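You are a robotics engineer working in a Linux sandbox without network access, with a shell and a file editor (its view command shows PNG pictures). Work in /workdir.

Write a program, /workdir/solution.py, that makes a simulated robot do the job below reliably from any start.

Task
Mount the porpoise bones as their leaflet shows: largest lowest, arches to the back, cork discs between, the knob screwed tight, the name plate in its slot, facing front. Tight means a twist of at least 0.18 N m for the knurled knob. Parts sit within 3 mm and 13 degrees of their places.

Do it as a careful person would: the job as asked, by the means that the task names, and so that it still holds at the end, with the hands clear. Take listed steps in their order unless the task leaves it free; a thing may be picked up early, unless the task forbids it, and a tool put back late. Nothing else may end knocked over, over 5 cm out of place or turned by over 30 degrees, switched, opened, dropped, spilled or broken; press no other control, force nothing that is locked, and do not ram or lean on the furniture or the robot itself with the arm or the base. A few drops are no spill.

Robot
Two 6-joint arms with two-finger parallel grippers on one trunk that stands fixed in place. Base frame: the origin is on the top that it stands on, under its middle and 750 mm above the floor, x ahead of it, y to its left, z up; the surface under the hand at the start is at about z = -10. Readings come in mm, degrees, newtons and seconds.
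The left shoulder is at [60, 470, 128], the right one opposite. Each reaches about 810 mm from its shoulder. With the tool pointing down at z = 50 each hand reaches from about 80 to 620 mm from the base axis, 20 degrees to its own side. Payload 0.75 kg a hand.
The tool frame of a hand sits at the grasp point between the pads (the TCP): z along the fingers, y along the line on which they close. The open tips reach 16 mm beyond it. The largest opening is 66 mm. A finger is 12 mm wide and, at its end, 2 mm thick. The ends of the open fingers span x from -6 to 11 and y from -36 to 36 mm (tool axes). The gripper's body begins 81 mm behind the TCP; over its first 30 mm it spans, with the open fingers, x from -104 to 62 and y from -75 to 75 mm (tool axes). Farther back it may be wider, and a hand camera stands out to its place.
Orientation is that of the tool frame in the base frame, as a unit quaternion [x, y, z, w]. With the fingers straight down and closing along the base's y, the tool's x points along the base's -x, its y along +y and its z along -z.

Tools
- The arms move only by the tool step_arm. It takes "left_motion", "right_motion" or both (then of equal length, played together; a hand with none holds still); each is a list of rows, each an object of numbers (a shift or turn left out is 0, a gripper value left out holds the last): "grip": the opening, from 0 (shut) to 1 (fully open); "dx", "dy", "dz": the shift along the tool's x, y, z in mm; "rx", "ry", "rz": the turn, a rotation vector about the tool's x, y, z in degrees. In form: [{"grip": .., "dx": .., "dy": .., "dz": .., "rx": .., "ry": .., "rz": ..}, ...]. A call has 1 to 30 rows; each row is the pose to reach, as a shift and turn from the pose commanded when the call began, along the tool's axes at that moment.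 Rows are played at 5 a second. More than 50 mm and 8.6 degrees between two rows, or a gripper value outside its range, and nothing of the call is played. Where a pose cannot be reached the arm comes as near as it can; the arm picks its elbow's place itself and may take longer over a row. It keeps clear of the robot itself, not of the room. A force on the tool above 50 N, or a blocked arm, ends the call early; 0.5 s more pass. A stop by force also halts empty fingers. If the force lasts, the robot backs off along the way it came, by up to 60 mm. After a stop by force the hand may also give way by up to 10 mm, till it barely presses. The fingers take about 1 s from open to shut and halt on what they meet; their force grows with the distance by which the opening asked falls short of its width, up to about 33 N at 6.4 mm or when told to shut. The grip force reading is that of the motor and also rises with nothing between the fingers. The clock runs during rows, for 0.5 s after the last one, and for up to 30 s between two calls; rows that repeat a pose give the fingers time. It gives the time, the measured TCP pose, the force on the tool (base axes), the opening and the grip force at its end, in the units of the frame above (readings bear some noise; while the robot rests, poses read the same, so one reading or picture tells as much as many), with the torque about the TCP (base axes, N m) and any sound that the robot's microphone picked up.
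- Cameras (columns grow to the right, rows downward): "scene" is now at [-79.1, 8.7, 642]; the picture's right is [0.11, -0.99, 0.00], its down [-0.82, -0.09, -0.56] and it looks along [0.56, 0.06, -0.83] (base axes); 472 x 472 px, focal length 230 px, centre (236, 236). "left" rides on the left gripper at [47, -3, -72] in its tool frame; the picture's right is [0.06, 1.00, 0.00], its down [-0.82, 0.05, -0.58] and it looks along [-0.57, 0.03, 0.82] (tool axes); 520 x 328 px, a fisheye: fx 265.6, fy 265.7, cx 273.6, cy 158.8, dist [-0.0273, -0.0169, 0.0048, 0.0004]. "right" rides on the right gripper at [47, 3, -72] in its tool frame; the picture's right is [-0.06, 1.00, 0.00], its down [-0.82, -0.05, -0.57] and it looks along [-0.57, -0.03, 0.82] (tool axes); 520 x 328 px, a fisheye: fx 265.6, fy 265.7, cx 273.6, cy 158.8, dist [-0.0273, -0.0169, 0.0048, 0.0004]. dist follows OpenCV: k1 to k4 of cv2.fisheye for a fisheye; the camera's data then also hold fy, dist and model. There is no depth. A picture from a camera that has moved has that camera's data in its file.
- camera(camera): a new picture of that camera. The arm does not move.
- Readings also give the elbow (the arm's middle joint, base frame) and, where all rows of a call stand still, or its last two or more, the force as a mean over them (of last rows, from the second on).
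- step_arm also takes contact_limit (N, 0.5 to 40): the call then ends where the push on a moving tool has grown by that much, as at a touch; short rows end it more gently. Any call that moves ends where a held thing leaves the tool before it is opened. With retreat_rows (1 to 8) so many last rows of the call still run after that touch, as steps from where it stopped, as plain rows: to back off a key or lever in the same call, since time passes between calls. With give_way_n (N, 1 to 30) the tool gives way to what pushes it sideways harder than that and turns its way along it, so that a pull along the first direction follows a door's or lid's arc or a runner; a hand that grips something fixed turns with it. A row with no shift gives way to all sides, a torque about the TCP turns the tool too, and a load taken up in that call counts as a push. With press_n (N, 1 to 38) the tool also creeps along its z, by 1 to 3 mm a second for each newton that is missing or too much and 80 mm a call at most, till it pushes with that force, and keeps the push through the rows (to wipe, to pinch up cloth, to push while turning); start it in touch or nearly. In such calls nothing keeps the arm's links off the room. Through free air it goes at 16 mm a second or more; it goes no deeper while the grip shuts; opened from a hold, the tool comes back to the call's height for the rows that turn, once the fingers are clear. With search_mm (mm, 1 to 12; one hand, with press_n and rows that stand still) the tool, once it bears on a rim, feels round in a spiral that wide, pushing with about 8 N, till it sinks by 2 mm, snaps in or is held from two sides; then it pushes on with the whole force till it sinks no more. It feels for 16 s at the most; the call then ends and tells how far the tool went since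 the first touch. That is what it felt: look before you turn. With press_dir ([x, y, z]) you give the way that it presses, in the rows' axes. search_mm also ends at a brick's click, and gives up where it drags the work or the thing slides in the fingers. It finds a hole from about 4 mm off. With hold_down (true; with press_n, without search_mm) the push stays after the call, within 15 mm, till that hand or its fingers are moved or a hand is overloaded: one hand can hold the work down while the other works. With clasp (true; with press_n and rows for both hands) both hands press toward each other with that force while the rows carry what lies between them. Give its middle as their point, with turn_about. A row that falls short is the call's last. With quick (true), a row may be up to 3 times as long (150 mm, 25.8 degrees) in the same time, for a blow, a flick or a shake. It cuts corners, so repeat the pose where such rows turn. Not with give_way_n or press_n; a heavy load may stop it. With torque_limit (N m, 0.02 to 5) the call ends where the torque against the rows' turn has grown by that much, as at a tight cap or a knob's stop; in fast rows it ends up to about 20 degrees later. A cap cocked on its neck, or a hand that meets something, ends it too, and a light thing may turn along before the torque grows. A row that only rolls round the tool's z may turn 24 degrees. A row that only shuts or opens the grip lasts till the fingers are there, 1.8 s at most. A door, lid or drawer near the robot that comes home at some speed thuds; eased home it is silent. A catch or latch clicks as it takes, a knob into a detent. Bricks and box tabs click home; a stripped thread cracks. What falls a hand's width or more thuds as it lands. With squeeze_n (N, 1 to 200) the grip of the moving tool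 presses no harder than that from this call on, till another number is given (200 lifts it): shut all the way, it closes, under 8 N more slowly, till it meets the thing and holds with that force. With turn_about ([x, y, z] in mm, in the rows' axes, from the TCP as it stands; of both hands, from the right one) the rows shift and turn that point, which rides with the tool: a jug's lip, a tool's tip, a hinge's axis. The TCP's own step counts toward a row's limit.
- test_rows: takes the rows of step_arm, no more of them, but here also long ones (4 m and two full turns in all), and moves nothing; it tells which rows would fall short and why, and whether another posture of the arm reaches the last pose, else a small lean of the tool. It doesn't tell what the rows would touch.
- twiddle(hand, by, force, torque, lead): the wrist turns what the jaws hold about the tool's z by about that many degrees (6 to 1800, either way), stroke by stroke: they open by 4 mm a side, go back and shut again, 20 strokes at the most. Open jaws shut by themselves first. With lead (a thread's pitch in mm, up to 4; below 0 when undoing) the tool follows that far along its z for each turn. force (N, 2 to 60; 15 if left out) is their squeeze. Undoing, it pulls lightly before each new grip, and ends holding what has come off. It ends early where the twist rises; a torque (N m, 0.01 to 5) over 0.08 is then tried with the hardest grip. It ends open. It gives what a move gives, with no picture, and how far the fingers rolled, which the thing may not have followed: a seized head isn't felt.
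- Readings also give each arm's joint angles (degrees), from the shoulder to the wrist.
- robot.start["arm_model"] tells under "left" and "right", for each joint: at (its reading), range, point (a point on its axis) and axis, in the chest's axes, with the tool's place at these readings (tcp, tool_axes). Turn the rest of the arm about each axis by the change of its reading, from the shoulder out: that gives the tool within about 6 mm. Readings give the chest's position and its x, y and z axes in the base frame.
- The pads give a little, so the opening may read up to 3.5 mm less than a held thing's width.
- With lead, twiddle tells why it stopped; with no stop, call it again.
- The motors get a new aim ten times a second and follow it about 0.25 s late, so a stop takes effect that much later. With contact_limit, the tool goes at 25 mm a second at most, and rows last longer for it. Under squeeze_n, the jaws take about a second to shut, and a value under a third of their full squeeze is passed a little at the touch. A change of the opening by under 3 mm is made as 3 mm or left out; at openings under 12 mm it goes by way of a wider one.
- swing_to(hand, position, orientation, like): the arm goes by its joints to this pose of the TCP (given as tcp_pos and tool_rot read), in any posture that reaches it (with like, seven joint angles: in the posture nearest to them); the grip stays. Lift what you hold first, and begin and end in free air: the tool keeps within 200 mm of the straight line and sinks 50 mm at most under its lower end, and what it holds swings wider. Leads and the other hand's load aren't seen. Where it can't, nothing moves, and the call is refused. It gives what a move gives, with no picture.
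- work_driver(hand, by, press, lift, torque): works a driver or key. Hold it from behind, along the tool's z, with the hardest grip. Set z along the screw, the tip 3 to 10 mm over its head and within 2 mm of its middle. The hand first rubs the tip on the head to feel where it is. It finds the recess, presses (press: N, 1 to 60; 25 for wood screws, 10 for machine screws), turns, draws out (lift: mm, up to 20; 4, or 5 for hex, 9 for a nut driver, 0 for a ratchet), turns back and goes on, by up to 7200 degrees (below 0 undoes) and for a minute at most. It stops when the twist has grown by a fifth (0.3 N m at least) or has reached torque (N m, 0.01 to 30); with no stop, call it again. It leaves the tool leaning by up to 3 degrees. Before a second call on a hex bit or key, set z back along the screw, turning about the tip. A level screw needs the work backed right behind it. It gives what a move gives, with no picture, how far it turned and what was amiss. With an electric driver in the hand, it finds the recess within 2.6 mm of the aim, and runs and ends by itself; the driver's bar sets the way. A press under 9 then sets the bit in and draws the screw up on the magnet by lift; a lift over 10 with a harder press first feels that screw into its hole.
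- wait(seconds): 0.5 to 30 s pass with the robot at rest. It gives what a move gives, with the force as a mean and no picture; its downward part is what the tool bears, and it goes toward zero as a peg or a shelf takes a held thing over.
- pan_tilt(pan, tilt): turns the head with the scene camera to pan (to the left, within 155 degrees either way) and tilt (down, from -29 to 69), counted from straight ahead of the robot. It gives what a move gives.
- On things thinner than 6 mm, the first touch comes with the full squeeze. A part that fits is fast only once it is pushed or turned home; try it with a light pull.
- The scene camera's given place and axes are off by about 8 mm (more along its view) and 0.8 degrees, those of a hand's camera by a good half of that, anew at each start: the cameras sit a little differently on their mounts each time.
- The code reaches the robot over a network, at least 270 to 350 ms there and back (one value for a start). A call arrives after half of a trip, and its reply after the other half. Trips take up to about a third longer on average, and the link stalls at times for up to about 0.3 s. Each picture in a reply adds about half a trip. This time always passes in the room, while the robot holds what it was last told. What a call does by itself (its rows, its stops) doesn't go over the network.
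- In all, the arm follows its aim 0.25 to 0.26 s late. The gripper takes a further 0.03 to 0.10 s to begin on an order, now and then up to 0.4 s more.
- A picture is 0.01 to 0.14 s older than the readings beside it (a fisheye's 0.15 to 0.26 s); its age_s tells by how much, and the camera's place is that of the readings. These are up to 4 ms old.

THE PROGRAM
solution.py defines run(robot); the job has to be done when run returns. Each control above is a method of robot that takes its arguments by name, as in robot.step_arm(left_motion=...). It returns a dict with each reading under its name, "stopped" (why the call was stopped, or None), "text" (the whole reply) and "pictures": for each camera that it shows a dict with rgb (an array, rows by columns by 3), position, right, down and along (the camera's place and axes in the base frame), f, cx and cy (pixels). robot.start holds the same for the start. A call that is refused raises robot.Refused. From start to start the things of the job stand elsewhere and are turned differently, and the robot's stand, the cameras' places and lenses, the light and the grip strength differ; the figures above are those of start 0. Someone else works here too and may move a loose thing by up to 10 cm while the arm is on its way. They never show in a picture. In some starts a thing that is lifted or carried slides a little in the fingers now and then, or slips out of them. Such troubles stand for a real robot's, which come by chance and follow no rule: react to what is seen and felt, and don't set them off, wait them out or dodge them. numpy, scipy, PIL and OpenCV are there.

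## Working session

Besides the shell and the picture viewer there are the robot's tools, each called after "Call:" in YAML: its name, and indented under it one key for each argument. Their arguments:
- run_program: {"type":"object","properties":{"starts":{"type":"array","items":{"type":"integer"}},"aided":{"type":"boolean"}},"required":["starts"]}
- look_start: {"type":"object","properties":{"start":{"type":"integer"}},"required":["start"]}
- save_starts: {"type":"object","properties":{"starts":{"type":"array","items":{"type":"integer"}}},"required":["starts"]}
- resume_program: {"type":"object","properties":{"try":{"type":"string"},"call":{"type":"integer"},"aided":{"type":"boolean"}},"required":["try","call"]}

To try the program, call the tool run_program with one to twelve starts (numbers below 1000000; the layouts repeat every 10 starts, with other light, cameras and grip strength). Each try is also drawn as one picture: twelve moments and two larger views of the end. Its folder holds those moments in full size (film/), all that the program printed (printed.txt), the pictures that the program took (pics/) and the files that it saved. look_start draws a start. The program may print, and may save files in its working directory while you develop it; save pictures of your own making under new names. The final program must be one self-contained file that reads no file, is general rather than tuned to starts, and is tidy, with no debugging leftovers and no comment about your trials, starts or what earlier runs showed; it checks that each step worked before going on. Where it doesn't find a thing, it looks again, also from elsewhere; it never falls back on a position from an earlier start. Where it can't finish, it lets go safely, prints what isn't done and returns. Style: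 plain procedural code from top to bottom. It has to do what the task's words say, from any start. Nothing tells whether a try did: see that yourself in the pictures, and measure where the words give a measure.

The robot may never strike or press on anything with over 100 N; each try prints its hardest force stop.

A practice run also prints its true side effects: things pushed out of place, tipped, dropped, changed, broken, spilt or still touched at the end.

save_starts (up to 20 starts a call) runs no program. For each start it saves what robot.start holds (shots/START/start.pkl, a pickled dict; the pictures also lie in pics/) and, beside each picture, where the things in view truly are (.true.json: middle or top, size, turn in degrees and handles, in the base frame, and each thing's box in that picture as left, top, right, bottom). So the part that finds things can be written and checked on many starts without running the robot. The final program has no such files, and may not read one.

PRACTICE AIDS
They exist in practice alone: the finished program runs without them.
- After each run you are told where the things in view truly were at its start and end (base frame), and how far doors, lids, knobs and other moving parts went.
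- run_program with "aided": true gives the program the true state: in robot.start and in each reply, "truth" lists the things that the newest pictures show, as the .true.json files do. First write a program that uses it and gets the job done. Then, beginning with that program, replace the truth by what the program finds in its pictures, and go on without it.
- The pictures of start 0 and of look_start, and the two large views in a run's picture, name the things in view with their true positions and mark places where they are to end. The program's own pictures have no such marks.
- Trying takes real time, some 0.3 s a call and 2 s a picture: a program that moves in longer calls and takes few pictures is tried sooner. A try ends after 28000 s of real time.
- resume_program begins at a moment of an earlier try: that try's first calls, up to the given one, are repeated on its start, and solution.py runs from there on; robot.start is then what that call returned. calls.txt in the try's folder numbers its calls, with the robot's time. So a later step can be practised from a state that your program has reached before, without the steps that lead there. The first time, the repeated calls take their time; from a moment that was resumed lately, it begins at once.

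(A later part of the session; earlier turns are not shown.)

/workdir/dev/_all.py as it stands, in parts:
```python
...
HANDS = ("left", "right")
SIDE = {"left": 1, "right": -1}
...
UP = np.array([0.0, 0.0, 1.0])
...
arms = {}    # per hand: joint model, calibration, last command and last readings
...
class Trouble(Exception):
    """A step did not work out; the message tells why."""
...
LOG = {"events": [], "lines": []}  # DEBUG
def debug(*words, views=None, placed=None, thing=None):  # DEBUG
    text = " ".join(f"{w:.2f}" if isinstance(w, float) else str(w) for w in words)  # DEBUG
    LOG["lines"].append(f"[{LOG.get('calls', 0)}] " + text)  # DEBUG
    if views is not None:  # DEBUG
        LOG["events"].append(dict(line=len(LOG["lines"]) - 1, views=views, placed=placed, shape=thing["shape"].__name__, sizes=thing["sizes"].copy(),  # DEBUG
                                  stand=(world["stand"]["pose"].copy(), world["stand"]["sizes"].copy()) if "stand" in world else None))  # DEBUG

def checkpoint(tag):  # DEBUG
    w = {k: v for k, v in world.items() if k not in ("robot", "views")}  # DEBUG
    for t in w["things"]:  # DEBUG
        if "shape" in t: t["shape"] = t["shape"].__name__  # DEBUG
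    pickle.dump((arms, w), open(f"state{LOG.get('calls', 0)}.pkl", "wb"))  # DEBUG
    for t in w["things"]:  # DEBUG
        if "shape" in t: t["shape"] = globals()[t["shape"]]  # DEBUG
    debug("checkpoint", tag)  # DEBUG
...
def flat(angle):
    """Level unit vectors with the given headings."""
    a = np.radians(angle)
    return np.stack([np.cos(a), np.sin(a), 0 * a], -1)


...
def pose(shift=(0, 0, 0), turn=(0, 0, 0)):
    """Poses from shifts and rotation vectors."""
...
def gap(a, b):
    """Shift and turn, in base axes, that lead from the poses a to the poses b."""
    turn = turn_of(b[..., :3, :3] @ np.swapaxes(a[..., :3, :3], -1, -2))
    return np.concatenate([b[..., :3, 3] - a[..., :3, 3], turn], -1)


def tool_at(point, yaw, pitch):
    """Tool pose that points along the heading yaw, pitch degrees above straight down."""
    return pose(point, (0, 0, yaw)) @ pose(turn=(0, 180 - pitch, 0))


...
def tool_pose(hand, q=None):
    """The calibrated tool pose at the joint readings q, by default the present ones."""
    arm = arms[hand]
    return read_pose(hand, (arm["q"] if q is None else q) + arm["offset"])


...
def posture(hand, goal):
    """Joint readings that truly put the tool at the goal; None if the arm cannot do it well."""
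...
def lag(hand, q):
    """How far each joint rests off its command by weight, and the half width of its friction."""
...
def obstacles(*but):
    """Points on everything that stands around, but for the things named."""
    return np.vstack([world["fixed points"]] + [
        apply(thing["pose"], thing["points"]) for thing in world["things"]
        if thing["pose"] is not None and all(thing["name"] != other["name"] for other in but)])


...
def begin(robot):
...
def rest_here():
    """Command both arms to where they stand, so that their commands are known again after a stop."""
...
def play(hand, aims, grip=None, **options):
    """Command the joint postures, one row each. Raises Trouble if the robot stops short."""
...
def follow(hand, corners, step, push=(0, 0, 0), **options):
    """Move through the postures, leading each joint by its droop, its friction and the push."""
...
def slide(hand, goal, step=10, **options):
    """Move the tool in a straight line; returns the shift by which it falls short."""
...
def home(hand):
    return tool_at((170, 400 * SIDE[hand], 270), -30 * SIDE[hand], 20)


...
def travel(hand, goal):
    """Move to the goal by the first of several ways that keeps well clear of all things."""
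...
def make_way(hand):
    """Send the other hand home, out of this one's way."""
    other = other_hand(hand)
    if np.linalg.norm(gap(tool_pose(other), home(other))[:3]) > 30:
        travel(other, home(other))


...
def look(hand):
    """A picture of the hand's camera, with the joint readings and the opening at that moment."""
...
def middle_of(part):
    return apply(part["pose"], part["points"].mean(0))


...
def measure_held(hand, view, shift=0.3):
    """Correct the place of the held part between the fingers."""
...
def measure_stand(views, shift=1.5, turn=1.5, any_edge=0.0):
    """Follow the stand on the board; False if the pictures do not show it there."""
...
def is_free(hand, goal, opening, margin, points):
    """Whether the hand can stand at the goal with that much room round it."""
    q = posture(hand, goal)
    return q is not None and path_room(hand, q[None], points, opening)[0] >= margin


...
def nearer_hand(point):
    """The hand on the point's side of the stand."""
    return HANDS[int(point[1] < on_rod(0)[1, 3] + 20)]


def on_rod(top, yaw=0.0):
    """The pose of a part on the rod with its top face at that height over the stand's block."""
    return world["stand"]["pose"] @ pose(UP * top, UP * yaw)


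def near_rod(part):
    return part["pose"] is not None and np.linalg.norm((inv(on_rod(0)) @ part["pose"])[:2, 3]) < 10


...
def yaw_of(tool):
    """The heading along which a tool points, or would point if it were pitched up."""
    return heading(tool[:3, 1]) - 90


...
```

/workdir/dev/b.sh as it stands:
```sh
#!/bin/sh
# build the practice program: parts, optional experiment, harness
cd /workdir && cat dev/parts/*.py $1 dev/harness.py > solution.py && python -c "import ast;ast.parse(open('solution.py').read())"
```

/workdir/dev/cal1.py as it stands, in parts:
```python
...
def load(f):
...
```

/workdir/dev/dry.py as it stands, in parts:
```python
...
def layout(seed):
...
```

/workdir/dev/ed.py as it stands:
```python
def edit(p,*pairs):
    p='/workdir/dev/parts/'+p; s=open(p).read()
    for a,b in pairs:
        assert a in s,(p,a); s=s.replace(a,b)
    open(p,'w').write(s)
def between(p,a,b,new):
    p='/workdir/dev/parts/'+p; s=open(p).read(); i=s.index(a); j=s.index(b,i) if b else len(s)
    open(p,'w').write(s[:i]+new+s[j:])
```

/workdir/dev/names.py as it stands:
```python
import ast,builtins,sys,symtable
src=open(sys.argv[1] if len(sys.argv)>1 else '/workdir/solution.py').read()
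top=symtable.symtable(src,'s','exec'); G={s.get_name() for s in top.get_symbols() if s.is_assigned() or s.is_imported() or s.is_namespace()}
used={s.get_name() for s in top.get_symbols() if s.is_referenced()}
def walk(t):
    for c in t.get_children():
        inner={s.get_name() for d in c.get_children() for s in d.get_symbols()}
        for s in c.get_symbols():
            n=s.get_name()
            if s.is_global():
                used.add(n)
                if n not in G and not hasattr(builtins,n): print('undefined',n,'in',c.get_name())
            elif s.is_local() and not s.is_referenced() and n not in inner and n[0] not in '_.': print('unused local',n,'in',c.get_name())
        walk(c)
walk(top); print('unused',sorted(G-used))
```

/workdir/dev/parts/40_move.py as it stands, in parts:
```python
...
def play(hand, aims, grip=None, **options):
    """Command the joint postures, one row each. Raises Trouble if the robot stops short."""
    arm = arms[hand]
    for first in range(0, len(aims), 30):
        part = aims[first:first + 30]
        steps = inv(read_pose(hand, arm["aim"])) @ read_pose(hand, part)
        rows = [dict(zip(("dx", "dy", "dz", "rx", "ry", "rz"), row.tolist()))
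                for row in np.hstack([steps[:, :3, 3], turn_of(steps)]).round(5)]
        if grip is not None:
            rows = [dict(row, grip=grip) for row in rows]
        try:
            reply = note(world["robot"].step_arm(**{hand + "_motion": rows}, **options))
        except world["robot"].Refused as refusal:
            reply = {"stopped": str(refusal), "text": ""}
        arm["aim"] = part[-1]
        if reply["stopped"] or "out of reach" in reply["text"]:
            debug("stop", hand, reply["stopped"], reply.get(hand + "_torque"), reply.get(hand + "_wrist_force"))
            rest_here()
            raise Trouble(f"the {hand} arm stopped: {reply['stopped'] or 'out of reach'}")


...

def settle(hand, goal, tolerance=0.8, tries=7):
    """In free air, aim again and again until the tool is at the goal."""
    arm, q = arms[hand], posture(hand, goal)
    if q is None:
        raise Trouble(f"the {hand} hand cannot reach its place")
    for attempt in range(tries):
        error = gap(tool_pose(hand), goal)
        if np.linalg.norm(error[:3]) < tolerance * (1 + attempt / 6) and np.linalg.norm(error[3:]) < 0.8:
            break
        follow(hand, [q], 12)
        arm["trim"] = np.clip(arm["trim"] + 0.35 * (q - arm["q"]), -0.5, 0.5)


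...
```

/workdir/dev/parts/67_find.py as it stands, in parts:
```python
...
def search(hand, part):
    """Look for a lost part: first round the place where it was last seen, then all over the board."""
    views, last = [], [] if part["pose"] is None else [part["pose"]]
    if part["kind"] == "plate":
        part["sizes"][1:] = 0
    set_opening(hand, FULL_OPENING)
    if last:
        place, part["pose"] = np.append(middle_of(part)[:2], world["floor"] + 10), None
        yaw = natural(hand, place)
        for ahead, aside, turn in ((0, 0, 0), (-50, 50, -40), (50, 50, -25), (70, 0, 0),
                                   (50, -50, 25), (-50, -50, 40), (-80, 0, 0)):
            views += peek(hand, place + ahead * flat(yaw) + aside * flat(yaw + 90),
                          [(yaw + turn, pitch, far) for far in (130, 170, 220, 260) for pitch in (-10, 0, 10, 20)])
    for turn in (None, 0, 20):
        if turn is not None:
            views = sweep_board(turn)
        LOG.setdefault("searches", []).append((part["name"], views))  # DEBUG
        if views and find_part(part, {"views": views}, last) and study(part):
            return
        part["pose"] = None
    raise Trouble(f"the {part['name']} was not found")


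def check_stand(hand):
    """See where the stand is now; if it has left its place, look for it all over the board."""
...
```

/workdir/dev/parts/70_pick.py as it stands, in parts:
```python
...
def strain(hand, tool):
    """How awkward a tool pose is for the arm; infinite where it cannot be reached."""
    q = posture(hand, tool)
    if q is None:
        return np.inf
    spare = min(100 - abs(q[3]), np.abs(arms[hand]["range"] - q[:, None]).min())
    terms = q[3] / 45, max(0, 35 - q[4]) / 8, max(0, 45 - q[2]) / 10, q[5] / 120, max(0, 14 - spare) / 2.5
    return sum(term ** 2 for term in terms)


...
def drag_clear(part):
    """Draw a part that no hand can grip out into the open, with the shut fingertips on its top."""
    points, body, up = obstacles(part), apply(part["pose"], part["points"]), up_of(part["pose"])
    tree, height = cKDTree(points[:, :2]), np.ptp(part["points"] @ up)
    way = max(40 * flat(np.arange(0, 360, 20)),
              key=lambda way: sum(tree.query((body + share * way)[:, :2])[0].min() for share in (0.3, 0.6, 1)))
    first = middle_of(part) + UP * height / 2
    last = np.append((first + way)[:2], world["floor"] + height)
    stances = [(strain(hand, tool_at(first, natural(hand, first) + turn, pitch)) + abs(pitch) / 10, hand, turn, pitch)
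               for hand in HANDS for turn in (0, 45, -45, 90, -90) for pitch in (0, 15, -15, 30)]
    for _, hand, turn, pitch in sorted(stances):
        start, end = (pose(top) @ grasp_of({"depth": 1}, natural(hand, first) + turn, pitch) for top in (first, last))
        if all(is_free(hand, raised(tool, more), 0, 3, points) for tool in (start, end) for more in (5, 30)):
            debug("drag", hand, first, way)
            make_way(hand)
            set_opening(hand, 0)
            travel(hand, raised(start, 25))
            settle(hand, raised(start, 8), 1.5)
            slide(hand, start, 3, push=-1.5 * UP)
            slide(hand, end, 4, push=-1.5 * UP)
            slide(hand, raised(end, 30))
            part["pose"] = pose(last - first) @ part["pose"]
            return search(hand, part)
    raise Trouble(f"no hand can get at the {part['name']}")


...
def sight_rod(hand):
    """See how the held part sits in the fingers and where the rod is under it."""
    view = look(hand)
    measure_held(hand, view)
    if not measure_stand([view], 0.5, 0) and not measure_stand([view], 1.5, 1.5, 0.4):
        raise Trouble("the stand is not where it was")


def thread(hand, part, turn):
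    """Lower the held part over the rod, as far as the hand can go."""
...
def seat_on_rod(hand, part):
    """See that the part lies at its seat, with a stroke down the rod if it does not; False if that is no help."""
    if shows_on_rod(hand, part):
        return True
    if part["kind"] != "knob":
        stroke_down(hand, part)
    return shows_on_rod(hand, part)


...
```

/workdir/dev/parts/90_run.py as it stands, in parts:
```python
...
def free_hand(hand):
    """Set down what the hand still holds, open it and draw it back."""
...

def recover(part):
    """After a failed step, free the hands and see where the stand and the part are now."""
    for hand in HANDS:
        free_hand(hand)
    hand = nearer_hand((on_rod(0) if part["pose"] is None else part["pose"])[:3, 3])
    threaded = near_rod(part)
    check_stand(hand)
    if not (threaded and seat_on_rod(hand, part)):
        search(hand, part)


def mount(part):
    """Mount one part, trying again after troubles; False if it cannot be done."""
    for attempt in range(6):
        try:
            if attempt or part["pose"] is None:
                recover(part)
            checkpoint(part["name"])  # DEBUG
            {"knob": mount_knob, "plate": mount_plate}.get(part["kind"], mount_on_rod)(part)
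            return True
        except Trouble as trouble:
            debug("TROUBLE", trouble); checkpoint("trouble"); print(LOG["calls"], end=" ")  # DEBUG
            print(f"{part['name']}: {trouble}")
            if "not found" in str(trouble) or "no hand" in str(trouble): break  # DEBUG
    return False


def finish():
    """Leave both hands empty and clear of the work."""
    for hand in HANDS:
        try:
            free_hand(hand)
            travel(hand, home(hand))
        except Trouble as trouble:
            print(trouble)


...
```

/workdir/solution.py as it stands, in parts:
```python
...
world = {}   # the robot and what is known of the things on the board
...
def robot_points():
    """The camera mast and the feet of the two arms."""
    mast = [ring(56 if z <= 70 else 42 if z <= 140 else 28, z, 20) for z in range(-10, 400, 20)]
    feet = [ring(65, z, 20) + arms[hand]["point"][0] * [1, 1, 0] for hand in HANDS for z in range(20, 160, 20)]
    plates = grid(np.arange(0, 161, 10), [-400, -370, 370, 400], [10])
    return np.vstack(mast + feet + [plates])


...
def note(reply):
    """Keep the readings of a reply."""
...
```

View /workdir/v/m1.png

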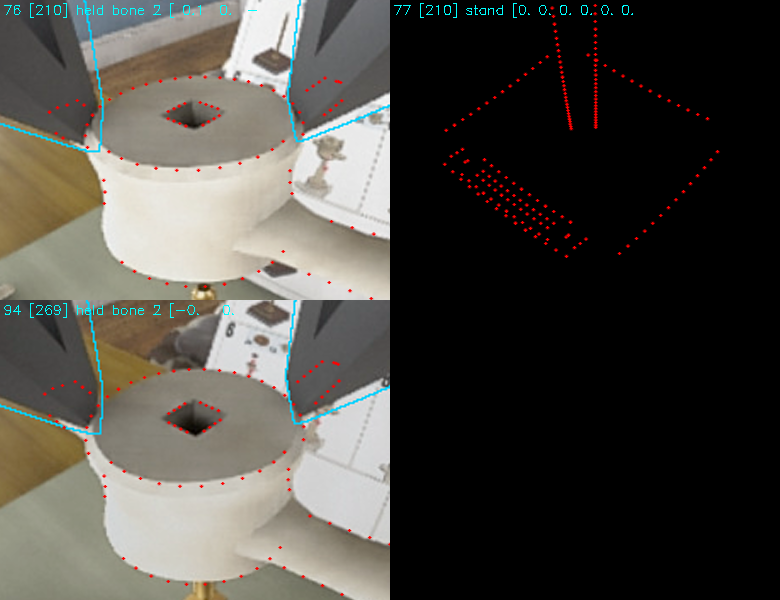

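```bash
cd /workdir && grep -n -A12 "plan knob" runs/025_start50/log.txt | cut -c1-110; grep -h -B1 "held knob" runs/025*/log.txt runs/019*/log.txt | grep "before" | cut -c1-60 | tr '\n' ' '; cat /tmp/b1 | wc -l; grep "FAIL\|DRAG\|nopeek\|tight\|-no" /tmp/b1 | cut -c1-260
```

```text
265:[496] plan knob 1.72 left [90]
266-[496] take knob left -79.99 20.00
267-[501] measure knob 2 [1.2 2.3 0.9 0.  0.  0. ] 0.96
268-[505] measure knob 3 [-0.   0.2  0.3 -0.  -0.   0. ] 0.96
269-[505] measure knob 1 [ 0.  -0.1  0.1  0.   0.   0. ] 0.97
270-[513] before closing [-3.5 -0.1 -4.4 -0.1 -0.3  0.1]
271-[515] held knob [-0.7 -0.7 -1.  -4.1 -3.8  1.5] 0.76 1.00
272-[517] held knob [-0.  0. -0.  0. -0. -0.] 0.81 0.75
273-[519] held knob [-0.1 -0.1 -0.1  0.  -0.  -0. ] 0.62 0.69
274-[519] stand [-0.5  0.1  0.   0.   0.   0. ] 0.49
275-[523]   down 4 [-0.4  0.1 -3.4]
276-[524]   down 8 [-0.7 -0.7 -0.7]
277-[525]   down 12 [-0.7 -0.8 -4.7]
[513] before closing [-3.5 -0.1 -4.4 -0.1 -0.3  0.1] [535] before closing [ 0.1  0.5  0.6 -0.1  0.2  0.2] [550] before closing [ 0.3  0.5  0.3 -0.3  0.3 -0.2] [501] before closing [ 0.5 -0.1 -0.   0.1  0.2 -0.1] [491] before closing [ 0.2 -0.6  0.2 -0.1 -0.1  0.1] [591] before closing [-0.1  0.5  0.3 -0.  -0.1 -0.2] [636] before closing [-0.7  0.4 -0.3 -0.1 -0.1 -0.3] [489] before closing [ 0.4  0.1  0.1  0.   0.1 -0.1] [486] before closing [-0.3  0.1 -0.2 -0.1 -0.1  0. ] [638] before closing [-0.5 -0.3 -0.1 -0.1  0.  -0.1] [589] before closing [-0.1 -0.3  0.1  0.3 -0.   0.2] [509] before closing [ 0.6  0.7 -0.6 -0.1  0.3 -0.1] [495] before closing [-0.3  0.8 -0.3 -0.1 -0.1  0.1] [550] before closing [-0.1 -0.4  0.   0.2 -0.1  0. ] [509] before closing [ 0.8  0.3 -0.1 -0.   0.2 -0. ] [604] before closing [ 0.9 -0.2  0.3  0.   0.4  0. ] [898] before closing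 [-0.2  0.2 -0.2  0.1 -0.1 -0. ] [521] before closing [ 0.2  0.1  0.4 -0.1  0.1  0. ] [654] before closing [-0.1  0.4 -0.5 -0.1 -0.1  0.1] [498] before closing [ 0.4  0.2  0.1 -0.1 -0.2  0.1] [479] before closing [-0.1 -0.   0.1  0.1 -0.3  0. ] 14
206 (307,69,6) 1.09  plate:nopeek@take
```

```bash
cd /workdir && python - <<'E'
import pickle
for run,a,b,h in (('025_start50',504,516,'left'),('025_start58',255,265,'right')):
    L=pickle.load(open('runs/%s/log.pkl'%run,'rb'))
    for n,_,r in L['replies']:
        if a<=n<=b and 't' in r: print(n,r[h+'_tcp_pos'],r[h+'_wrist_force'],r[h+'_joint angles'])
E
```

```text
504 [189.2, -162.7, 38.1] [1.5, -6.5, -0.2] [77.7, 53.0, 0.0, 44.0, 2.8, 61.7, -3.4]
506 [191.8, -168.3, 24.3] [-1.7, 5.7, 0.1] [77.7, 55.6, 0.0, 41.8, 2.4, 61.2, -3.3]
507 [191.7, -168.3, 25.5] [1.8, -6.5, 0.3] [77.7, 55.5, 0.0, 41.8, 2.4, 61.2, -3.3]
508 [191.9, -168.7, 26.0] [1.3, -7.7, -1.1] [77.7, 55.4, 0.0, 42.0, 2.4, 61.0, -3.3]
509 [191.3, -166.1, 21.6] [1.4, -6.6, -0.5] [77.7, 55.3, 0.0, 42.7, 2.4, 60.9, -3.3]
510 [190.2, -167.2, 25.6] [-0.9, 6.4, -0.9] [77.7, 55.3, 0.0, 42.1, 2.8, 61.4, -3.3]
511 [191.2, -167.3, 21.1] [0.7, 0.7, 0.8] [77.7, 55.3, 0.0, 42.9, 2.5, 60.4, -3.5]
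512 [191.5, -168.1, 28.2] [-0.3, 2.7, -1.5] [77.7, 55.3, 0.0, 41.6, 2.5, 61.6, -3.0]
513 [190.7, -166.0, 19.2] [0.9, -3.4, 0.3] [77.7, 55.4, 0.0, 43.1, 2.6, 60.4, -3.2]
514 [190.9, -165.1, 17.9] [0.7, -0.1, -0.6] [77.7, 55.3, 0.0, 43.5, 2.5, 60.3, -3.5]
516 [190.3, -165.6, 54.4] [-0.1, -0.6, -1.1] [77.7, 54.3, 0.0, 38.4, 2.5, 66.6, -3.5]
256 [414.8, 95.3, 33.4] [-2.2, -4.5, -0.3] [60.8, 54.7, 0.0, 43.9, -12.0, 54.6, 22.5]
257 [415.1, 95.8, 34.8] [-2.2, -2.9, -0.2] [60.8, 54.8, 0.0, 43.3, -12.0, 54.9, 22.4]
258 [414.6, 95.4, 31.8] [0.7, 3.5, -0.3] [60.8, 54.8, 0.0, 43.9, -12.0, 54.5, 22.5]
259 [415.7, 94.8, 35.7] [0.4, 0.7, -1.9] [60.7, 54.5, 0.0, 43.8, -12.1, 54.7, 22.4]
260 [417.7, 95.9, 37.7] [0.1, -0.1, 1.2] [60.7, 54.4, 0.0, 43.9, -12.5, 54.1, 23.0]
261 [416.0, 94.1, 32.0] [-2.9, -5.6, 1.1] [60.7, 54.9, 0.0, 43.6, -12.2, 54.9, 22.9]
262 [415.6, 94.4, 31.5] [2.9, 5.0, -0.5] [60.7, 54.6, 0.0, 44.3, -12.2, 54.2, 22.6]
263 [416.1, 95.4, 36.0] [-1.8, -3.2, -1.2] [60.7, 54.6, 0.0, 43.6, -12.1, 54.8, 22.6]
264 [417.1, 97.1, 39.5] [1.0, 2.2, 4.3] [60.8, 54.6, 0.0, 43.2, -12.2, 54.6, 22.6]
```

```bash
cd /workdir && cat > /tmp/e.py <<'E'
import sys; sys.path.insert(0,'dev')
from ed import *
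between('70_pick.py','def sight_rod(hand):','def thread(','''def sight_rod(hand):
    """See how the held part sits in the fingers and where the rod is under it, if need be from farther back."""
    tool, view = tool_pose(hand), look(hand)
    measure_held(hand, view)
    if not measure_stand([view], 0.5, 0) and not measure_stand([view], 1.5, 1.5, 0.4):
        slide(hand, pose(10 * UP - 45 * flat(yaw_of(tool))) @ tool)
        if not measure_stand([look(hand)], 1, 0, 0.4):
            raise Trouble("the stand is not where it was")
        slide(hand, tool)


''')
E
python /tmp/e.py; ls runs/025_start50/state* runs/025_start58/state* | tr '\n' ' '; cat > dev/x9.py <<'E'

def settle_v(hand, goal, step, gain, trimgain, n=4):
    arm, q, out = arms[hand], posture(hand, goal), []
    for attempt in range(n):
        if step is None: follow(hand, [q], 12)
        else:
            d = np.linalg.norm(gap(tool_pose(hand), goal)[:3])
            path = np.linspace(arm["q"], q, int(np.clip(2 + d / step, 2, 8)))
            droop, friction = lag(hand, q)
            play(hand, path + droop + arm["trim"] + gain * friction * np.clip((q - arm["q"]) / 0.06, -1, 1))
        arm["trim"] = np.clip(arm["trim"] + trimgain * (q - arm["q"]), -0.5, 0.5)
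        out.append(np.linalg.norm(gap(tool_pose(hand), goal)[:3]))
    return out

def run(robot):
    begin(robot)
    for hand in HANDS:
        follow(hand, [arms[hand]["q"] + [0, -6, 0, 0, 0, 0], posture(hand, home(hand))], 32)
    rest_here()
    for hand, base in (("left", tool_at((190, -165, 90), -80, 20)), ("right", tool_at((270, -130, 240), 50, 30))):
        make_way(hand); follow(hand, [posture(hand, tool_at((150, 120 * SIDE[hand], 240), -60 * SIDE[hand], 20))], 32); travel(hand, base)
        for v in ((None, 1, .35), (1, 1, .35), (1, .7, .35), (1, .7, .6)):
            rng, E = np.random.default_rng(0), []
            for k in range(8):
                goal = pose(rng.uniform(-4, 4, 3) + UP * 8 * (k % 2)) @ base
                arms[hand]["trim"] *= 0.5
                e = np.linalg.norm(slide(hand, goal))
                E.append([e] + settle_v(hand, goal, *v))
            print(hand, v, np.mean(E, 0).round(2).tolist(), np.max(E, 0).round(1).tolist())
E
dev/b.sh dev/x9.py
```

```text
runs/025_start50/state105.pkl runs/025_start50/state145.pkl runs/025_start50/state180.pkl runs/025_start50/state222.pkl runs/025_start50/state257.pkl runs/025_start50/state291.pkl runs/025_start50/state332.pkl runs/025_start50/state363.pkl runs/025_start50/state395.pkl runs/025_start50/state431.pkl runs/025_start50/state462.pkl runs/025_start50/state496.pkl runs/025_start50/state529.pkl runs/025_start50/state656.pkl runs/025_start50/state659.pkl runs/025_start58/state105.pkl runs/025_start58/state140.pkl runs/025_start58/state186.pkl runs/025_start58/state210.pkl runs/025_start58/state245.pkl runs/025_start58/state287.pkl runs/025_start58/state333.pkl runs/025_start58/state339.pkl runs/025_start58/state368.pkl runs/025_start58/state405.pkl runs/025_start58/state437.pkl runs/025_start58/state470.pkl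 runs/025_start58/state502.pkl runs/025_start58/state535.pkl runs/025_start58/state570.pkl runs/025_start58/state628.pkl runs/025_start58/state659.pkl runs/025_start58/state839.pkl runs/025_start58/state842.pkl 
```

Call:
run_program:
  starts: [50,58]
  aided: true

```text
start 50: the program ran to its end; ended at 41 s after 26 calls; force stops 0; side effects: none; picture: runs/027_start50/film.png
truly, at the start (base frame, mm): largest vertebra middle [414.0, -162.0, 8.0], turned -84.0 degrees; cork disc middle [192.0, 98.0, 7.0], turned -88.0 degrees; second largest vertebra middle [395.0, 231.0, 8.0], turned -94.0 degrees; cork disc middle [193.0, 50.0, 7.0], turned -88.0 degrees; third largest vertebra middle [261.0, 284.0, 7.0], turned -144.0 degrees; cork disc middle [195.0, 2.0, 7.0], turned -88.0 degrees; third smallest vertebra middle [293.0, -224.0, 7.0], turned -123.0 degrees; cork disc middle [197.0, -47.0, 7.0], turned -88.0 degrees; second smallest vertebra middle [302.0, -75.0, 6.0], turned -81.0 degrees; cork disc middle [199.0, -95.0, 7.0], turned -88.0 degrees; smallest vertebra middle [325.0, 137.0, 6.0], turned -93.0 degrees; name plate middle [182.0, 205.0, 9.0], turned -88.0 degrees; knurled knob middle [193.0, -164.0, 6.0], turned -33.0 degrees; bone display stand middle [320.0, 31.0, 95.0], turned -88.0 degrees; tail bone project board middle [407.0, 35.0, -3.0], turned -88.0 degrees; tail bone leaflet middle [555.0, 43.0, 122.0], turned -88.0 degrees
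truly, at the end (base frame, mm): largest vertebra middle [414.0, -162.0, 8.0], turned -84.0 degrees; cork disc middle [192.0, 98.0, 7.0], turned -88.0 degrees; second largest vertebra middle [395.0, 231.0, 8.0], turned -94.0 degrees; cork disc middle [193.0, 50.0, 7.0], turned -88.0 degrees; third largest vertebra middle [261.0, 284.0, 7.0], turned -144.0 degrees; cork disc middle [195.0, 2.0, 7.0], turned -88.0 degrees; third smallest vertebra middle [293.0, -224.0, 7.0], turned -123.0 degrees; cork disc middle [197.0, -47.0, 7.0], turned -88.0 degrees; second smallest vertebra middle [302.0, -75.0, 6.0], turned -81.0 degrees; cork disc middle [199.0, -95.0, 7.0], turned -88.0 degrees; smallest vertebra middle [325.0, 137.0, 6.0], turned -93.0 degrees; name plate middle [182.0, 205.0, 9.0], turned -88.0 degrees; knurled knob middle [193.0, -164.0, 6.0], turned -33.0 degrees; bone display stand middle [320.0, 31.0, 95.0], turned -88.0 degrees; tail bone project board middle [407.0, 35.0, -3.0], turned -88.0 degrees; tail bone leaflet middle [555.0, 43.0, 122.0], turned -88.0 degrees
Traceback (most recent call last):
  File "solution.py", line 2185, in run
    inner_run(Counted(robot))
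    ~~~~~~~~~^^^^^^^^^^^^^^^^
  File "solution.py", line 2165, in run
    e = np.linalg.norm(slide(hand, goal))
                       ~~~~~^^^^^^^^^^^^
  File "solution.py", line 436, in slide
    glide(hand, tools, step, **options)
    ~~~~~^^^^^^^^^^^^^^^^^^^^^^^^^^^^^^
  File "solution.py", line 425, in glide
    raise Trouble(f"the {hand} hand cannot reach its place")
<run_path>.Trouble: the left hand cannot reach its place

start 58: the program ran to its end; ended at 482 s after 329 calls; force stops 0; side effects: none; picture: runs/027_start58/film.png
truly, at the start (base frame, mm): largest vertebra middle [417.0, -325.0, 15.0], turned -90.0 degrees; cork disc middle [205.0, -9.0, 14.0], turned -94.0 degrees; second largest vertebra middle [447.0, 111.0, 15.0], turned -100.0 degrees; cork disc middle [201.0, -62.0, 14.0], turned -94.0 degrees; third largest vertebra middle [329.0, 126.0, 14.0], turned -171.0 degrees; cork disc middle [197.0, -116.0, 14.0], turned -94.0 degrees; third smallest vertebra middle [284.0, -379.0, 14.0], turned -106.0 degrees; cork disc middle [193.0, -170.0, 14.0], turned -94.0 degrees; second smallest vertebra middle [305.0, -214.0, 13.0], turned -87.0 degrees; cork disc middle [189.0, -223.0, 14.0], turned -94.0 degrees; smallest vertebra middle [357.0, 17.0, 13.0], turned -99.0 degrees; name plate middle [209.0, 110.0, 17.0], turned -94.0 degrees; knurled knob middle [183.0, -288.0, 13.0], turned 40.0 degrees; bone display stand middle [339.0, -100.0, 112.0], turned -94.0 degrees
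truly, at the end (base frame, mm): largest vertebra middle [417.0, -325.0, 15.0], turned -90.0 degrees; cork disc middle [205.0, -9.0, 14.0], turned -94.0 degrees; second largest vertebra middle [447.0, 111.0, 15.0], turned -100.0 degrees; cork disc middle [201.0, -62.0, 14.0], turned -94.0 degrees; third largest vertebra middle [329.0, 126.0, 14.0], turned -171.0 degrees; cork disc middle [197.0, -116.0, 14.0], turned -94.0 degrees; third smallest vertebra middle [284.0, -379.0, 14.0], turned -106.0 degrees; cork disc middle [193.0, -170.0, 14.0], turned -94.0 degrees; second smallest vertebra middle [305.0, -214.0, 13.0], turned -87.0 degrees; cork disc middle [189.0, -223.0, 14.0], turned -94.0 degrees; smallest vertebra middle [357.0, 17.0, 13.0], turned -99.0 degrees; name plate middle [209.0, 110.0, 17.0], turned -94.0 degrees; knurled knob middle [183.0, -288.0, 13.0], turned 40.0 degrees; bone display stand middle [339.0, -100.0, 112.0], turned -94.0 degrees; tail bone project board middle [435.0, -107.0, 4.0], turned -94.0 degrees; tail bone leaflet middle [603.0, -120.0, 128.0], turned -94.0 degrees
left (None, 1, 0.35) [3.13, 2.69, 2.1, 2.5, 1.98] [6.4, 6.0, 5.3, 6.1, 5.2]
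left (1, 1, 0.35) [2.25, 3.23, 4.08, 3.92, 3.61] [4.7, 8.2, 10.6, 12.7, 12.8]
left (1, 0.7, 0.35) [3.85, 2.66, 2.23, 2.51, 2.6] [8.6, 4.7, 4.6, 8.0, 6.4]
left (1, 0.7, 0.6) [2.09, 2.78, 3.66, 4.56, 2.32] [3.9, 3.6, 8.5, 20.2, 5.5]
right (None, 1, 0.35) [1.24, 1.15, 1.03, 1.09, 1.12] [2.1, 1.8, 1.9, 1.9, 1.6]
right (1, 1, 0.35) [1.05, 1.15, 0.91, 1.16, 0.89] [1.8, 3.5, 2.2, 2.6, 1.5]
right (1, 0.7, 0.35) [1.18, 1.34, 1.04, 0.87, 0.98] [2.0, 2.0, 2.2, 1.2, 1.4]
right (1, 0.7, 0.6) [1.87, 1.72, 1.32, 0.85, 0.97] [2.6, 2.5, 2.1, 1.4, 1.8]
```

```bash
cd /workdir && python - <<'E'
import pickle
L=pickle.load(open('runs/027_start58/log.pkl','rb')); h='left'
for n,_,r in L['replies']:
    if 127<=n<=166 and 't' in r: print(n,(n-7)%5,round(r['t'],1),r[h+'_tcp_pos'],r[h+'_joint angles'],r['text'][:60] if 'fell' in r['text'] or 'short' in r['text'] else '')
print(r['text'][:300])
E
cat /tmp/b1 | wc -l; grep "FAIL\|DRAG\|nopeek\|tight\|-no" /tmp/b1 | cut -c1-260
```

```text
127 0 194.9 [190.0, -168.4, 84.8] [78.3, 58.1, 0.0, 24.9, 0.6, 77.2, -1.9] 
128 1 196.6 [189.8, -168.0, 83.4] [78.3, 57.7, 0.0, 25.8, 0.7, 76.7, -1.9] 
129 2 198.5 [189.8, -167.0, 86.0] [78.3, 56.4, 0.0, 28.0, 0.7, 75.5, -1.9] 
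130 3 199.9 [190.5, -166.0, 86.2] [78.3, 56.3, 0.0, 28.1, 0.4, 75.6, -1.9] 
131 4 201.5 [190.6, -166.7, 86.8] [78.3, 57.4, 0.0, 25.9, 0.4, 77.0, -1.9] 
132 0 202.7 [187.9, -162.0, 101.8] [78.3, 54.8, 0.0, 28.0, 0.8, 77.4, -1.8] 
133 1 204.2 [188.8, -161.8, 99.0] [78.3, 54.7, 0.0, 28.7, 0.5, 76.9, -1.8] 
134 2 206.2 [188.5, -162.8, 103.7] [78.3, 54.6, 0.0, 28.2, 0.7, 77.0, -1.6] 
135 3 208.3 [186.9, -162.7, 102.4] [78.5, 54.6, 0.0, 28.4, 0.5, 77.0, -1.3] 
136 4 209.7 [186.7, -161.6, 99.2] [78.5, 54.7, 0.0, 28.6, 0.5, 77.1, -1.3] 
137 0 210.8 [187.8, -164.1, 88.1] [78.4, 55.2, 0.0, 29.8, 0.7, 75.2, -2.1] 
138 1 212.6 [189.6, -163.8, 87.7] [78.3, 54.8, 0.0, 30.8, 0.5, 74.5, -2.1] 
139 2 214.3 [188.9, -164.5, 96.0] [78.3, 54.7, 0.0, 29.4, 0.7, 75.5, -2.1] 
140 3 216.8 [188.6, -161.1, 86.7] [78.3, 54.4, 0.0, 31.6, 0.6, 74.7, -2.0] 
141 4 218.8 [189.1, -163.0, 91.4] [78.2, 54.8, 0.0, 30.0, 0.8, 75.4, -2.0] 
142 0 219.9 [193.8, -162.8, 91.9] [77.8, 55.2, 0.0, 29.1, 0.8, 75.8, -2.0] 
143 1 221.5 [193.6, -162.8, 91.5] [77.8, 55.0, 0.0, 29.6, 0.9, 75.4, -2.0] 
144 2 223.3 [194.2, -163.8, 98.4] [77.8, 54.9, 0.0, 28.7, 0.8, 75.9, -2.3] 
145 3 225.4 [193.6, -160.5, 89.9] [77.8, 54.7, 0.0, 30.4, 0.8, 75.5, -2.3] 
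146 4 227.5 [193.5, -161.7, 90.6] [77.8, 55.0, 0.0, 29.7, 0.9, 75.7, -2.3] 
147 0 228.5 [195.0, -167.6, 91.0] [77.8, 58.6, 0.0, 22.8, 0.8, 78.7, -2.2] 
148 1 230.3 [195.2, -168.4, 93.4] [77.8, 59.7, 0.0, 20.1, 0.8, 80.2, -2.2] 
149 2 232.2 [194.7, -168.3, 83.6] [77.9, 59.4, 0.0, 22.5, 0.7, 78.6, -2.1] 
150 3 234.7 [193.2, -169.0, 112.0] [78.1, 58.9, 0.0, 18.3, 0.5, 81.5, -1.7] 
151 4 237.1 [191.5, -169.4, 86.6] [78.1, 59.0, 0.0, 22.8, 1.0, 78.3, -2.0] 
152 0 238.4 [188.7, -162.3, 98.5] [78.3, 54.8, 0.0, 28.7, 0.6, 76.7, -1.7] 
153 1 239.8 [188.6, -161.8, 96.2] [78.3, 54.6, 0.0, 29.5, 0.6, 76.2, -1.7] 
154 2 241.4 [188.3, -160.5, 95.6] [78.3, 54.5, 0.0, 29.7, 0.5, 76.4, -1.6] 
155 3 243.2 [187.6, -162.7, 98.7] [78.4, 54.3, 0.0, 29.6, 0.5, 76.0, -1.6] 
156 4 244.6 [187.6, -163.2, 99.2] [78.4, 54.4, 0.0, 29.5, 0.5, 75.9, -1.7] 
157 0 245.9 [187.9, -165.6, 85.4] [78.4, 55.8, 0.0, 29.2, 0.7, 75.2, -1.7] 
158 1 247.2 [187.8, -165.7, 89.2] [78.4, 55.8, 0.0, 28.5, 0.7, 75.7, -1.7] 
159 2 249.0 [188.5, -165.8, 85.2] [78.4, 55.5, 0.0, 30.0, 0.5, 74.4, -1.7] 
160 3 250.5 [188.3, -166.0, 88.6] [78.4, 55.7, 0.0, 28.9, 0.6, 75.4, -1.7] 
161 4 252.3 [187.5, -165.7, 84.4] [78.4, 55.7, 0.0, 29.7, 0.7, 74.6, -1.7] 
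162 0 253.5 [187.2, -162.2, 99.2] [78.4, 54.4, 0.0, 29.3, 0.6, 76.4, -1.7] 
163 1 255.0 [187.8, -162.6, 99.6] [78.4, 54.7, 0.0, 28.6, 0.5, 76.8, -1.7] 
164 2 256.4 [187.4, -163.3, 100.0] [78.4, 55.0, 0.0, 28.0, 0.7, 77.0, -1.7] 
165 3 257.7 [188.4, -163.7, 99.2] [78.4, 55.2, 0.0, 27.7, 0.4, 77.0, -1.6] 
166 4 259.2 [187.3, -164.6, 99.0] [78.4, 55.8, 0.0, 26.6, 0.7, 77.8, -1.4] 
t: 482.3
left_tcp_pos: [171.8, 400.6, 268.5]
left_tool_rot: [0.253, 0.952, -0.043, 0.169]
left_wrist_force: [0.5, -0.3, 1.1]
left_torque: [0.01, 0.01, -0.01]
left_gripper_width: 66.0
left_finger_force: 0.1
left_joint angles: [34.6, -56.0, 0.0, 124.3, -1.9, 91.8, 4.5]
left_elbow: [-116.9, 593.0, 345.
52
206 (307,69,6) 1.09  plate:nopeek@take
215 (252,69,0) 1.10  plate:nopeek@take
```

```bash
cd /workdir && cat > dev/t38.py <<'E'
import pickle,glob,numpy as np,sys
R=[]
for d in sys.argv[1:]:
    L=pickle.load(open(d+'/log.pkl','rb')); rep={n:r for n,_,r in L['replies']}; h=None
    for a,l in zip(L['lines'],L['lines'][1:]):
        if '] take' in l: h='left' if ' left' in l else 'right'
        if 'before closing' in l:
            n,n0=[int(x[1:x.index(']')]) for x in(l,a)]; v=np.array(l[l.rindex('[')+1:-1].split(),float)
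            Z=[rep[k][h+'_tcp_pos'][2] for k in range(n0+1,n+1)]
            R.append((rep[n][h+'_joint angles'][3],n-n0-1,np.linalg.norm(v[:3]),np.ptp(Z)))
R=np.array(R)
for a,b in((0,45),(45,55),(55,65),(65,75),(75,90),(90,110),(110,180)):
    m=(R[:,0]>=a)&(R[:,0]<b)
    if m.any(): print(a,b,m.sum(),'tries %.1f err %.2f max %.1f zrange %.1f max %.1f'%(R[m,1].mean(),R[m,2].mean(),R[m,2].max(),R[m,3].mean(),R[m,3].max()))
E
python dev/t38.py runs/018_* runs/019_* runs/025_*
```

```text
0 45 19 tries 3.7 err 1.16 max 5.6 zrange 3.1 max 9.0
45 55 36 tries 3.2 err 1.08 max 6.1 zrange 2.5 max 7.8
55 65 25 tries 2.9 err 0.88 max 1.6 zrange 2.1 max 4.6
65 75 28 tries 3.1 err 0.78 max 1.6 zrange 2.3 max 5.1
75 90 51 tries 2.4 err 0.86 max 2.4 zrange 1.5 max 7.1
90 110 92 tries 1.5 err 0.82 max 13.0 zrange 0.8 max 3.2
110 180 177 tries 1.5 err 0.87 max 8.0 zrange 0.7 max 4.2
```

```bash
cd /workdir && cat > /tmp/r.py <<'E'
import pickle,numpy as np,sys
src=open('solution.py').read().split('class Counted')[0]
exec(src)
L=pickle.load(open('runs/027_start58/log.pkl','rb')); it=iter(L['replies'])
class R:
    Refused=KeyError
    def go(self,**k):
        n,_,r=next(it); self.n=n; self.rows=len(k.get('left_motion',[])); return r
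    step_arm=swing_to=go
r=R(); r.start=pickle.load(open('shots/8/start.pkl','rb'))
A=L['arms']; real=play
def play(hand,aims,*a,**k):
    real(hand,aims,*a,**k)
    if 137<=r.n<=152: print(r.n,len(aims),'aim',aims[-1][[1,2,4]].round(2).tolist(),'q-aim',(arms[hand]['q']-aims[-1])[[1,2,4]].round(2).tolist(),'fr',lag(hand,aims[-1])[1][[1,2,4]].round(2).tolist())
def begin(robot):
    arms.update({h:dict(A[h],held=None,trim=np.zeros(6)) for h in HANDS}); world.update({"robot": robot, "things": [], "mounted": [], "floor": 0.0, "fixed points": robot_points()})
    while True:
        n,_,x=next(it); note(x)
        if n==6: break
    arms['left']['aim']=arms['left']['q']
begin(r); hand='left'; base=tool_at((190,-165,90),-80,20)
for v in ((None, 1, .35), (1, 1, .35), (1, .7, .35), (1, .7, .6)):
    rng=np.random.default_rng(0)
    for k in range(8):
        goal = pose(rng.uniform(-4, 4, 3) + UP * 8 * (k % 2)) @ base
        arms[hand]["trim"] *= 0.5; slide(hand, goal); settle_v(hand, goal, *v)
E
python /tmp/r.py
```

```text
137 1 aim [54.26, 30.38, 74.58] q-aim [0.95, -0.51, 0.61] fr [0.96, 0.51, 0.15]
138 5 aim [52.62, 30.23, 74.63] q-aim [2.08, 0.78, -0.33] fr [0.96, 0.51, 0.15]
139 4 aim [53.47, 29.19, 75.18] q-aim [1.39, -0.02, 0.49] fr [0.96, 0.51, 0.15]
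140 8 aim [52.54, 30.65, 74.5] q-aim [1.66, 1.37, -0.14] fr [0.96, 0.51, 0.15]
141 6 aim [54.19, 29.0, 75.02] q-aim [0.45, 1.37, 0.11] fr [0.96, 0.51, 0.15]
142 1 aim [54.56, 28.16, 75.72] q-aim [0.65, 1.02, 0.08] fr [0.96, 0.5, 0.15]
143 4 aim [52.92, 29.02, 75.47] q-aim [2.09, 0.62, -0.01] fr [0.96, 0.51, 0.15]
144 4 aim [52.81, 28.24, 75.82] q-aim [2.07, 0.48, 0.1] fr [0.96, 0.5, 0.15]
145 6 aim [52.96, 29.43, 75.48] q-aim [1.79, 0.91, 0.12] fr [0.96, 0.51, 0.15]
146 6 aim [54.18, 28.24, 75.75] q-aim [0.82, 1.52, -0.05] fr [0.96, 0.5, 0.15]
147 1 aim [58.69, 20.21, 79.41] q-aim [-0.43, 3.2, -1.06] fr [0.97, 0.5, 0.15]
148 4 aim [58.4, 20.36, 79.37] q-aim [0.72, 0.92, 0.16] fr [0.97, 0.5, 0.15]
149 4 aim [57.6, 21.24, 79.06] q-aim [1.81, 1.26, -0.45] fr [0.97, 0.5, 0.15]
150 8 aim [56.86, 20.06, 79.71] q-aim [1.93, -1.46, 1.66] fr [0.97, 0.5, 0.15]
151 8 aim [58.42, 21.77, 78.62] q-aim [0.58, 1.02, -0.27] fr [0.97, 0.5, 0.15]
152 2 aim [51.87, 29.76, 75.64] q-aim [2.84, -0.9, 0.98] fr [0.95, 0.5, 0.15]
```

```bash
cd /workdir && cat > /tmp/e.py <<'E'
import sys; sys.path.insert(0,'dev')
from ed import *
edit('70_pick.py',('max(0, 45 - q[2]) / 10','max(0, 55 - q[2]) / 9'),
('''            return search(hand, part)
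''','''            if not search(hand, part):
                raise Trouble(f"the {part['name']} is not where it was drawn to")
            return
'''))
edit('40_move.py',('tolerance=0.8, tries=7):','tolerance=0.8):'),('for attempt in range(tries):','for attempt in range(10):'))
edit('67_find.py',('''first round the place where it was last seen, then all over the board."""''','''round the place where it was last seen, then all over the board; False if in vain."""'''),
('''Look for a lost part: round''','Look for a lost part round'),
('''            return
        part["pose"] = None
    raise Trouble(f"the {part['name']} was not found")
''','''            return True
        part["pose"] = None
    return False
'''))
between('90_run.py','def recover(','def finish(','''def recover(part):
    """After a failed step, free the hands and see where the stand and the part are now; False if the part is lost."""
    for hand in HANDS:
        free_hand(hand)
    hand = nearer_hand((on_rod(0) if part["pose"] is None else part["pose"])[:3, 3])
    threaded = near_rod(part)
    check_stand(hand)
    return (threaded and seat_on_rod(hand, part)) or search(hand, part)


def mount(part):
    """Mount one part, trying again after troubles; False if it cannot be done."""
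    for attempt in range(10):
        try:
            if (attempt or part["pose"] is None) and not recover(part):
                debug("LOST"); checkpoint("trouble")  # DEBUG
                print(f"{part['name']}: not found")
                break
            checkpoint(part["name"])  # DEBUG
            {"knob": mount_knob, "plate": mount_plate}.get(part["kind"], mount_on_rod)(part)
            return True
        except Trouble as trouble:
            debug("TROUBLE", trouble); checkpoint("trouble")  # DEBUG
            if "forced" in str(trouble): continue  # DEBUG
            print(LOG["calls"], end=" ")  # DEBUG
            print(f"{part['name']}: {trouble}")
    return False


''')
edit('40_move.py',('''raise Trouble(f"the {hand} arm stopped: {reply['stopped'] or 'out of reach'}")''','''raise Trouble((reply["stopped"] or f"a pose is out of the {hand} hand's reach").split(";")[0])'''))
E
python /tmp/e.py; cat > dev/x8.py <<'E'

# every part is let slip once, at a random row of its lift or carry
FUSE = {}
real_begin, real_take = begin, take
class Slippy:
    def __init__(self, robot): self.robot, self.start, self.Refused = robot, robot.start, robot.Refused
    def __getattr__(self, name): return getattr(self.robot, name)
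    def step_arm(self, **k):
        import sys
        hand = "left" if "left_motion" in k else "right"; rows, part = k[hand + "_motion"], arms[hand]["held"]
        f, names = sys._getframe(), []
        while f: names.append(f.f_code.co_name); f = f.f_back
        if part and FUSE.get(part["name"]):
            mode = FUSE[part["name"]][-1]
            if "planned" not in names and (("take" in names) if mode == "lift" else ("travel" in names)):
                FUSE[part["name"]].pop()
                n = int(RNG.uniform(0.3 if mode == "lift" else 0, 1) * len(rows)); rows = (rows + rows[-1:] * 3)[:n + 2]
                k[hand + "_motion"] = rows[:n] + [dict(r, grip=max(arms[hand]["width"] + 8, 13) / 66) for r in rows[n:]]
                self.robot.step_arm(**k)
                reply = self.robot.step_arm(**{hand + "_motion": [{"grip": 0}] * 3})
                self.robot.camera(camera="scene")
                debug("DROP", part["name"], mode, np.array(reply[hand + "_tcp_pos"]))
                return dict(reply, stopped="forced")
        return self.robot.step_arm(**k)
def begin(robot):
    global RNG
    RNG = np.random.default_rng(int(robot.start["pictures"]["left"]["rgb"].sum()))
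    for name in ["bone %d" % k for k in range(1, 7)] + ["cork disc %d" % k for k in range(1, 6)] + ["knob", "name plate"]:
        FUSE[name] = ["lift" if RNG.random() < (0.1 if name[0] in "bk" else 0.35) else "carry" for _ in range(1 if name[0] in "bc" else 2)]
    real_begin(Slippy(robot))
E
dev/b.sh dev/x8.py; python dev/names.py | grep -v "unused local"; cat /tmp/b1 | wc -l; grep "FAIL\|DRAG\|nopeek\|tight\|-no" /tmp/b1 | cut -c1-260; python dev/t19.py 0 2 5 8 | cut -c1-120
```

```text
undefined RNG in step_arm
undefined RNG in begin
unused ['real_take', 'restore']
52
206 (307,69,6) 1.09  plate:nopeek@take
215 (252,69,0) 1.10  plate:nopeek@take
017_start10 r3 l1 l2 l1 l2 r1 r2 l1 l1 r0 l1 l4 ('left', 10, 90) r4 40 22 5.9 [('left', [5.0, 42.0, 36.0, 10.0]), ('righ
017_start12 r2 l1 Rinf[311. 102.]>r0 l1 Rinf[311. 102.]>r0 r1 r2 l1 r1 r1 l3 r3 ('right', 15, 70) r4 50 22 7.8 [('left',
017_start25 r5 l1 r1 l0 l5 r1 r2 l1 r2 r1 l8 r0 ('left', 15, 80) Rinf[329. 142.]>l7 40 22 7.1 [('left', [20.0, 36.0, 36.
017_start18 r7 l4 r4 r2 r3 r1 r1 r1 r1 r1 Rinf[404.  78.]>r0 r0 ('right', 5, 90) l3 40 22 9.3 [('left', [1.0, 39.0, 36.0
```

```bash
cd /workdir && tail -3 /tmp/b1 | cut -c1-200; pgrep -fa dry.py; grep -h "plan bone 6" runs/025_start58/log.txt
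```

```text
    scores = [max(lettering(plate, plate["pose"] @ flip, view) for view in views) for flip in flips]
              ~~~^^^^^^^^^^^^^^^^^^^^^^^^^^^^^^^^^^^^^^^^^^^^^^^^^^^^^^^^^^^^^^^^
ValueError: max() iterable argument is empty
[570] plan bone 6 inf None [0]
[596] plan bone 6 0.18 right [0]
```

```bash
cd /workdir && grep -h "] read" runs/02[45]*/log.txt runs/01[89]*/log.txt | sed 's/.*read//' | tr -s ' ' | tr '\n' ' '; cat > dev/t37.py <<'E'
from dry import *
order=layout(252); p=order[-1]; cur['p']=p
for q in order[:-1]: world['stand']['sizes'][1]+=q['height']; q['pose']=on_rod(world['stand']['sizes'][1])
print(p['pose'][:3,3],on_rod(0)[:3,3])
pts=obstacles()
for h in HANDS:
  for pitch in (-10,0,10,20,30,40):
    print(h,pitch,[[y for y in range(-60,61,10) if is_free(h,tool_at(middle_of(p),y,pitch)@pose((d/4,0,-d)),66,12,pts)] for d in (60,110)])
E
python dev/t37.py
```

```text
 [93.9 6.8 0. 0. ]  [100.8 3.9 0. 0. ]  [100.7 4. 0. 0. ]  [101.3 4.3 0. 0. ]  [102. 8.4 0. 0. ]  [109.9 8.7 0. 0. ]  [108.6 8.7 0. 0. ]  [106.4 8.4 0. 0. ]  [114.2 8. 0. 0. ]  [111.3 4.2 0. 0. ]  [114. 3.3 0. 0. ]  [ 4.1 99.7 0. 0. ]  [88. 9.2 0. 0. ]  [83.7 6.4 0. 0. ]  [83.4 5.7 0. 0. ]  [86.2 7.4 0. 0. ]  [79.8 7. 0. 0. ]  [80.9 7.1 0. 0. ]  [91.2 7.2 0. 0. ]  [105.6 8.2 0. 0. ]  [76.1 8.1 0. 0. ]  [103.5 5.7 0. 0. ]  [86.6 7.9 0. 0. ]  [120. 8.4 0. 0. ]  [133.4 7.9 0. 0. ]  [106.2 11. 0. 0. ]  [133.1 8.9 0. 0. ]  [93.4 6. 0. 0. ]  [97.8 5.4 0. 0. ]  [136.5 10. 0. 0. ]  [145.1 5.5 0. 0. ]  [146.6 5.8 0. 0. ]  [131.3 4.8 0. 0. ]  [142.1 4. 0. 0. ]  [142.1 6. 0. 0. ]  [126.7 10.4 0. 0. ]  [106.6 11.3 0. 0. ]  [110.6 4.8 0. 0. ]  [2.9 3. 0. 0. ]  [ 3. 3. 108.3 4.4]  [145.1 8.8 0. 0. ]  [126.3 7.9 0. 0. ]  [117.7 11.1 0. 0. ]  [23.3 6. 0. 0. ]  [24.3 5.9 0. 0. ]  [47.1 8.1 0. 0.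 ]  [133.3 9.7 0. 0. ]  [138.8 10.5 0. 0. ] [192.14 222.04  33.74] [328.71  35.12  28.58]
left -10 [[-60, -50, -40, -30, -20, -10, 0, 10, 20, 30, 40, 50, 60], [-60, -50, -40, -30, -20, -10, 0, 10, 20, 30, 40, 50, 60]]
left 0 [[-60, -50, -40, -30, -20, -10, 0, 10, 20, 30, 40, 50, 60], [-60, -50, -40, -30, -20, -10, 0, 10, 20, 30, 40, 50, 60]]
left 10 [[-60, -50, -40, -30, -20, -10, 0, 10, 20, 30, 40, 50, 60], [-60, -50, -40, -30, -20, -10, 0, 10, 20, 30, 40, 50, 60]]
left 20 [[-60, -50, -40, -30, -20, -10, 0, 10, 20, 30, 40, 50, 60], [-60, -50, -40, -30, -20, -10, 0, 10, 20, 30, 40, 50, 60]]
left 30 [[-60, -50, -40, -30, -20, -10, 0, 10, 20, 30, 40, 50, 60], [-60, -50, -40, -30, -20, -10, 0, 10, 20, 30, 40, 50, 60]]
left 40 [[-50, -40, -30, -20, -10, 0, 10, 20, 30, 40, 50, 60], [-60, -50, -40, -30, -20, -10, 0, 10, 20, 30]]
right -10 [[], []]
right 0 [[], []]
right 10 [[], []]
right 20 [[], []]
right 30 [[50, 60], [60]]
right 40 [[60], []]
```

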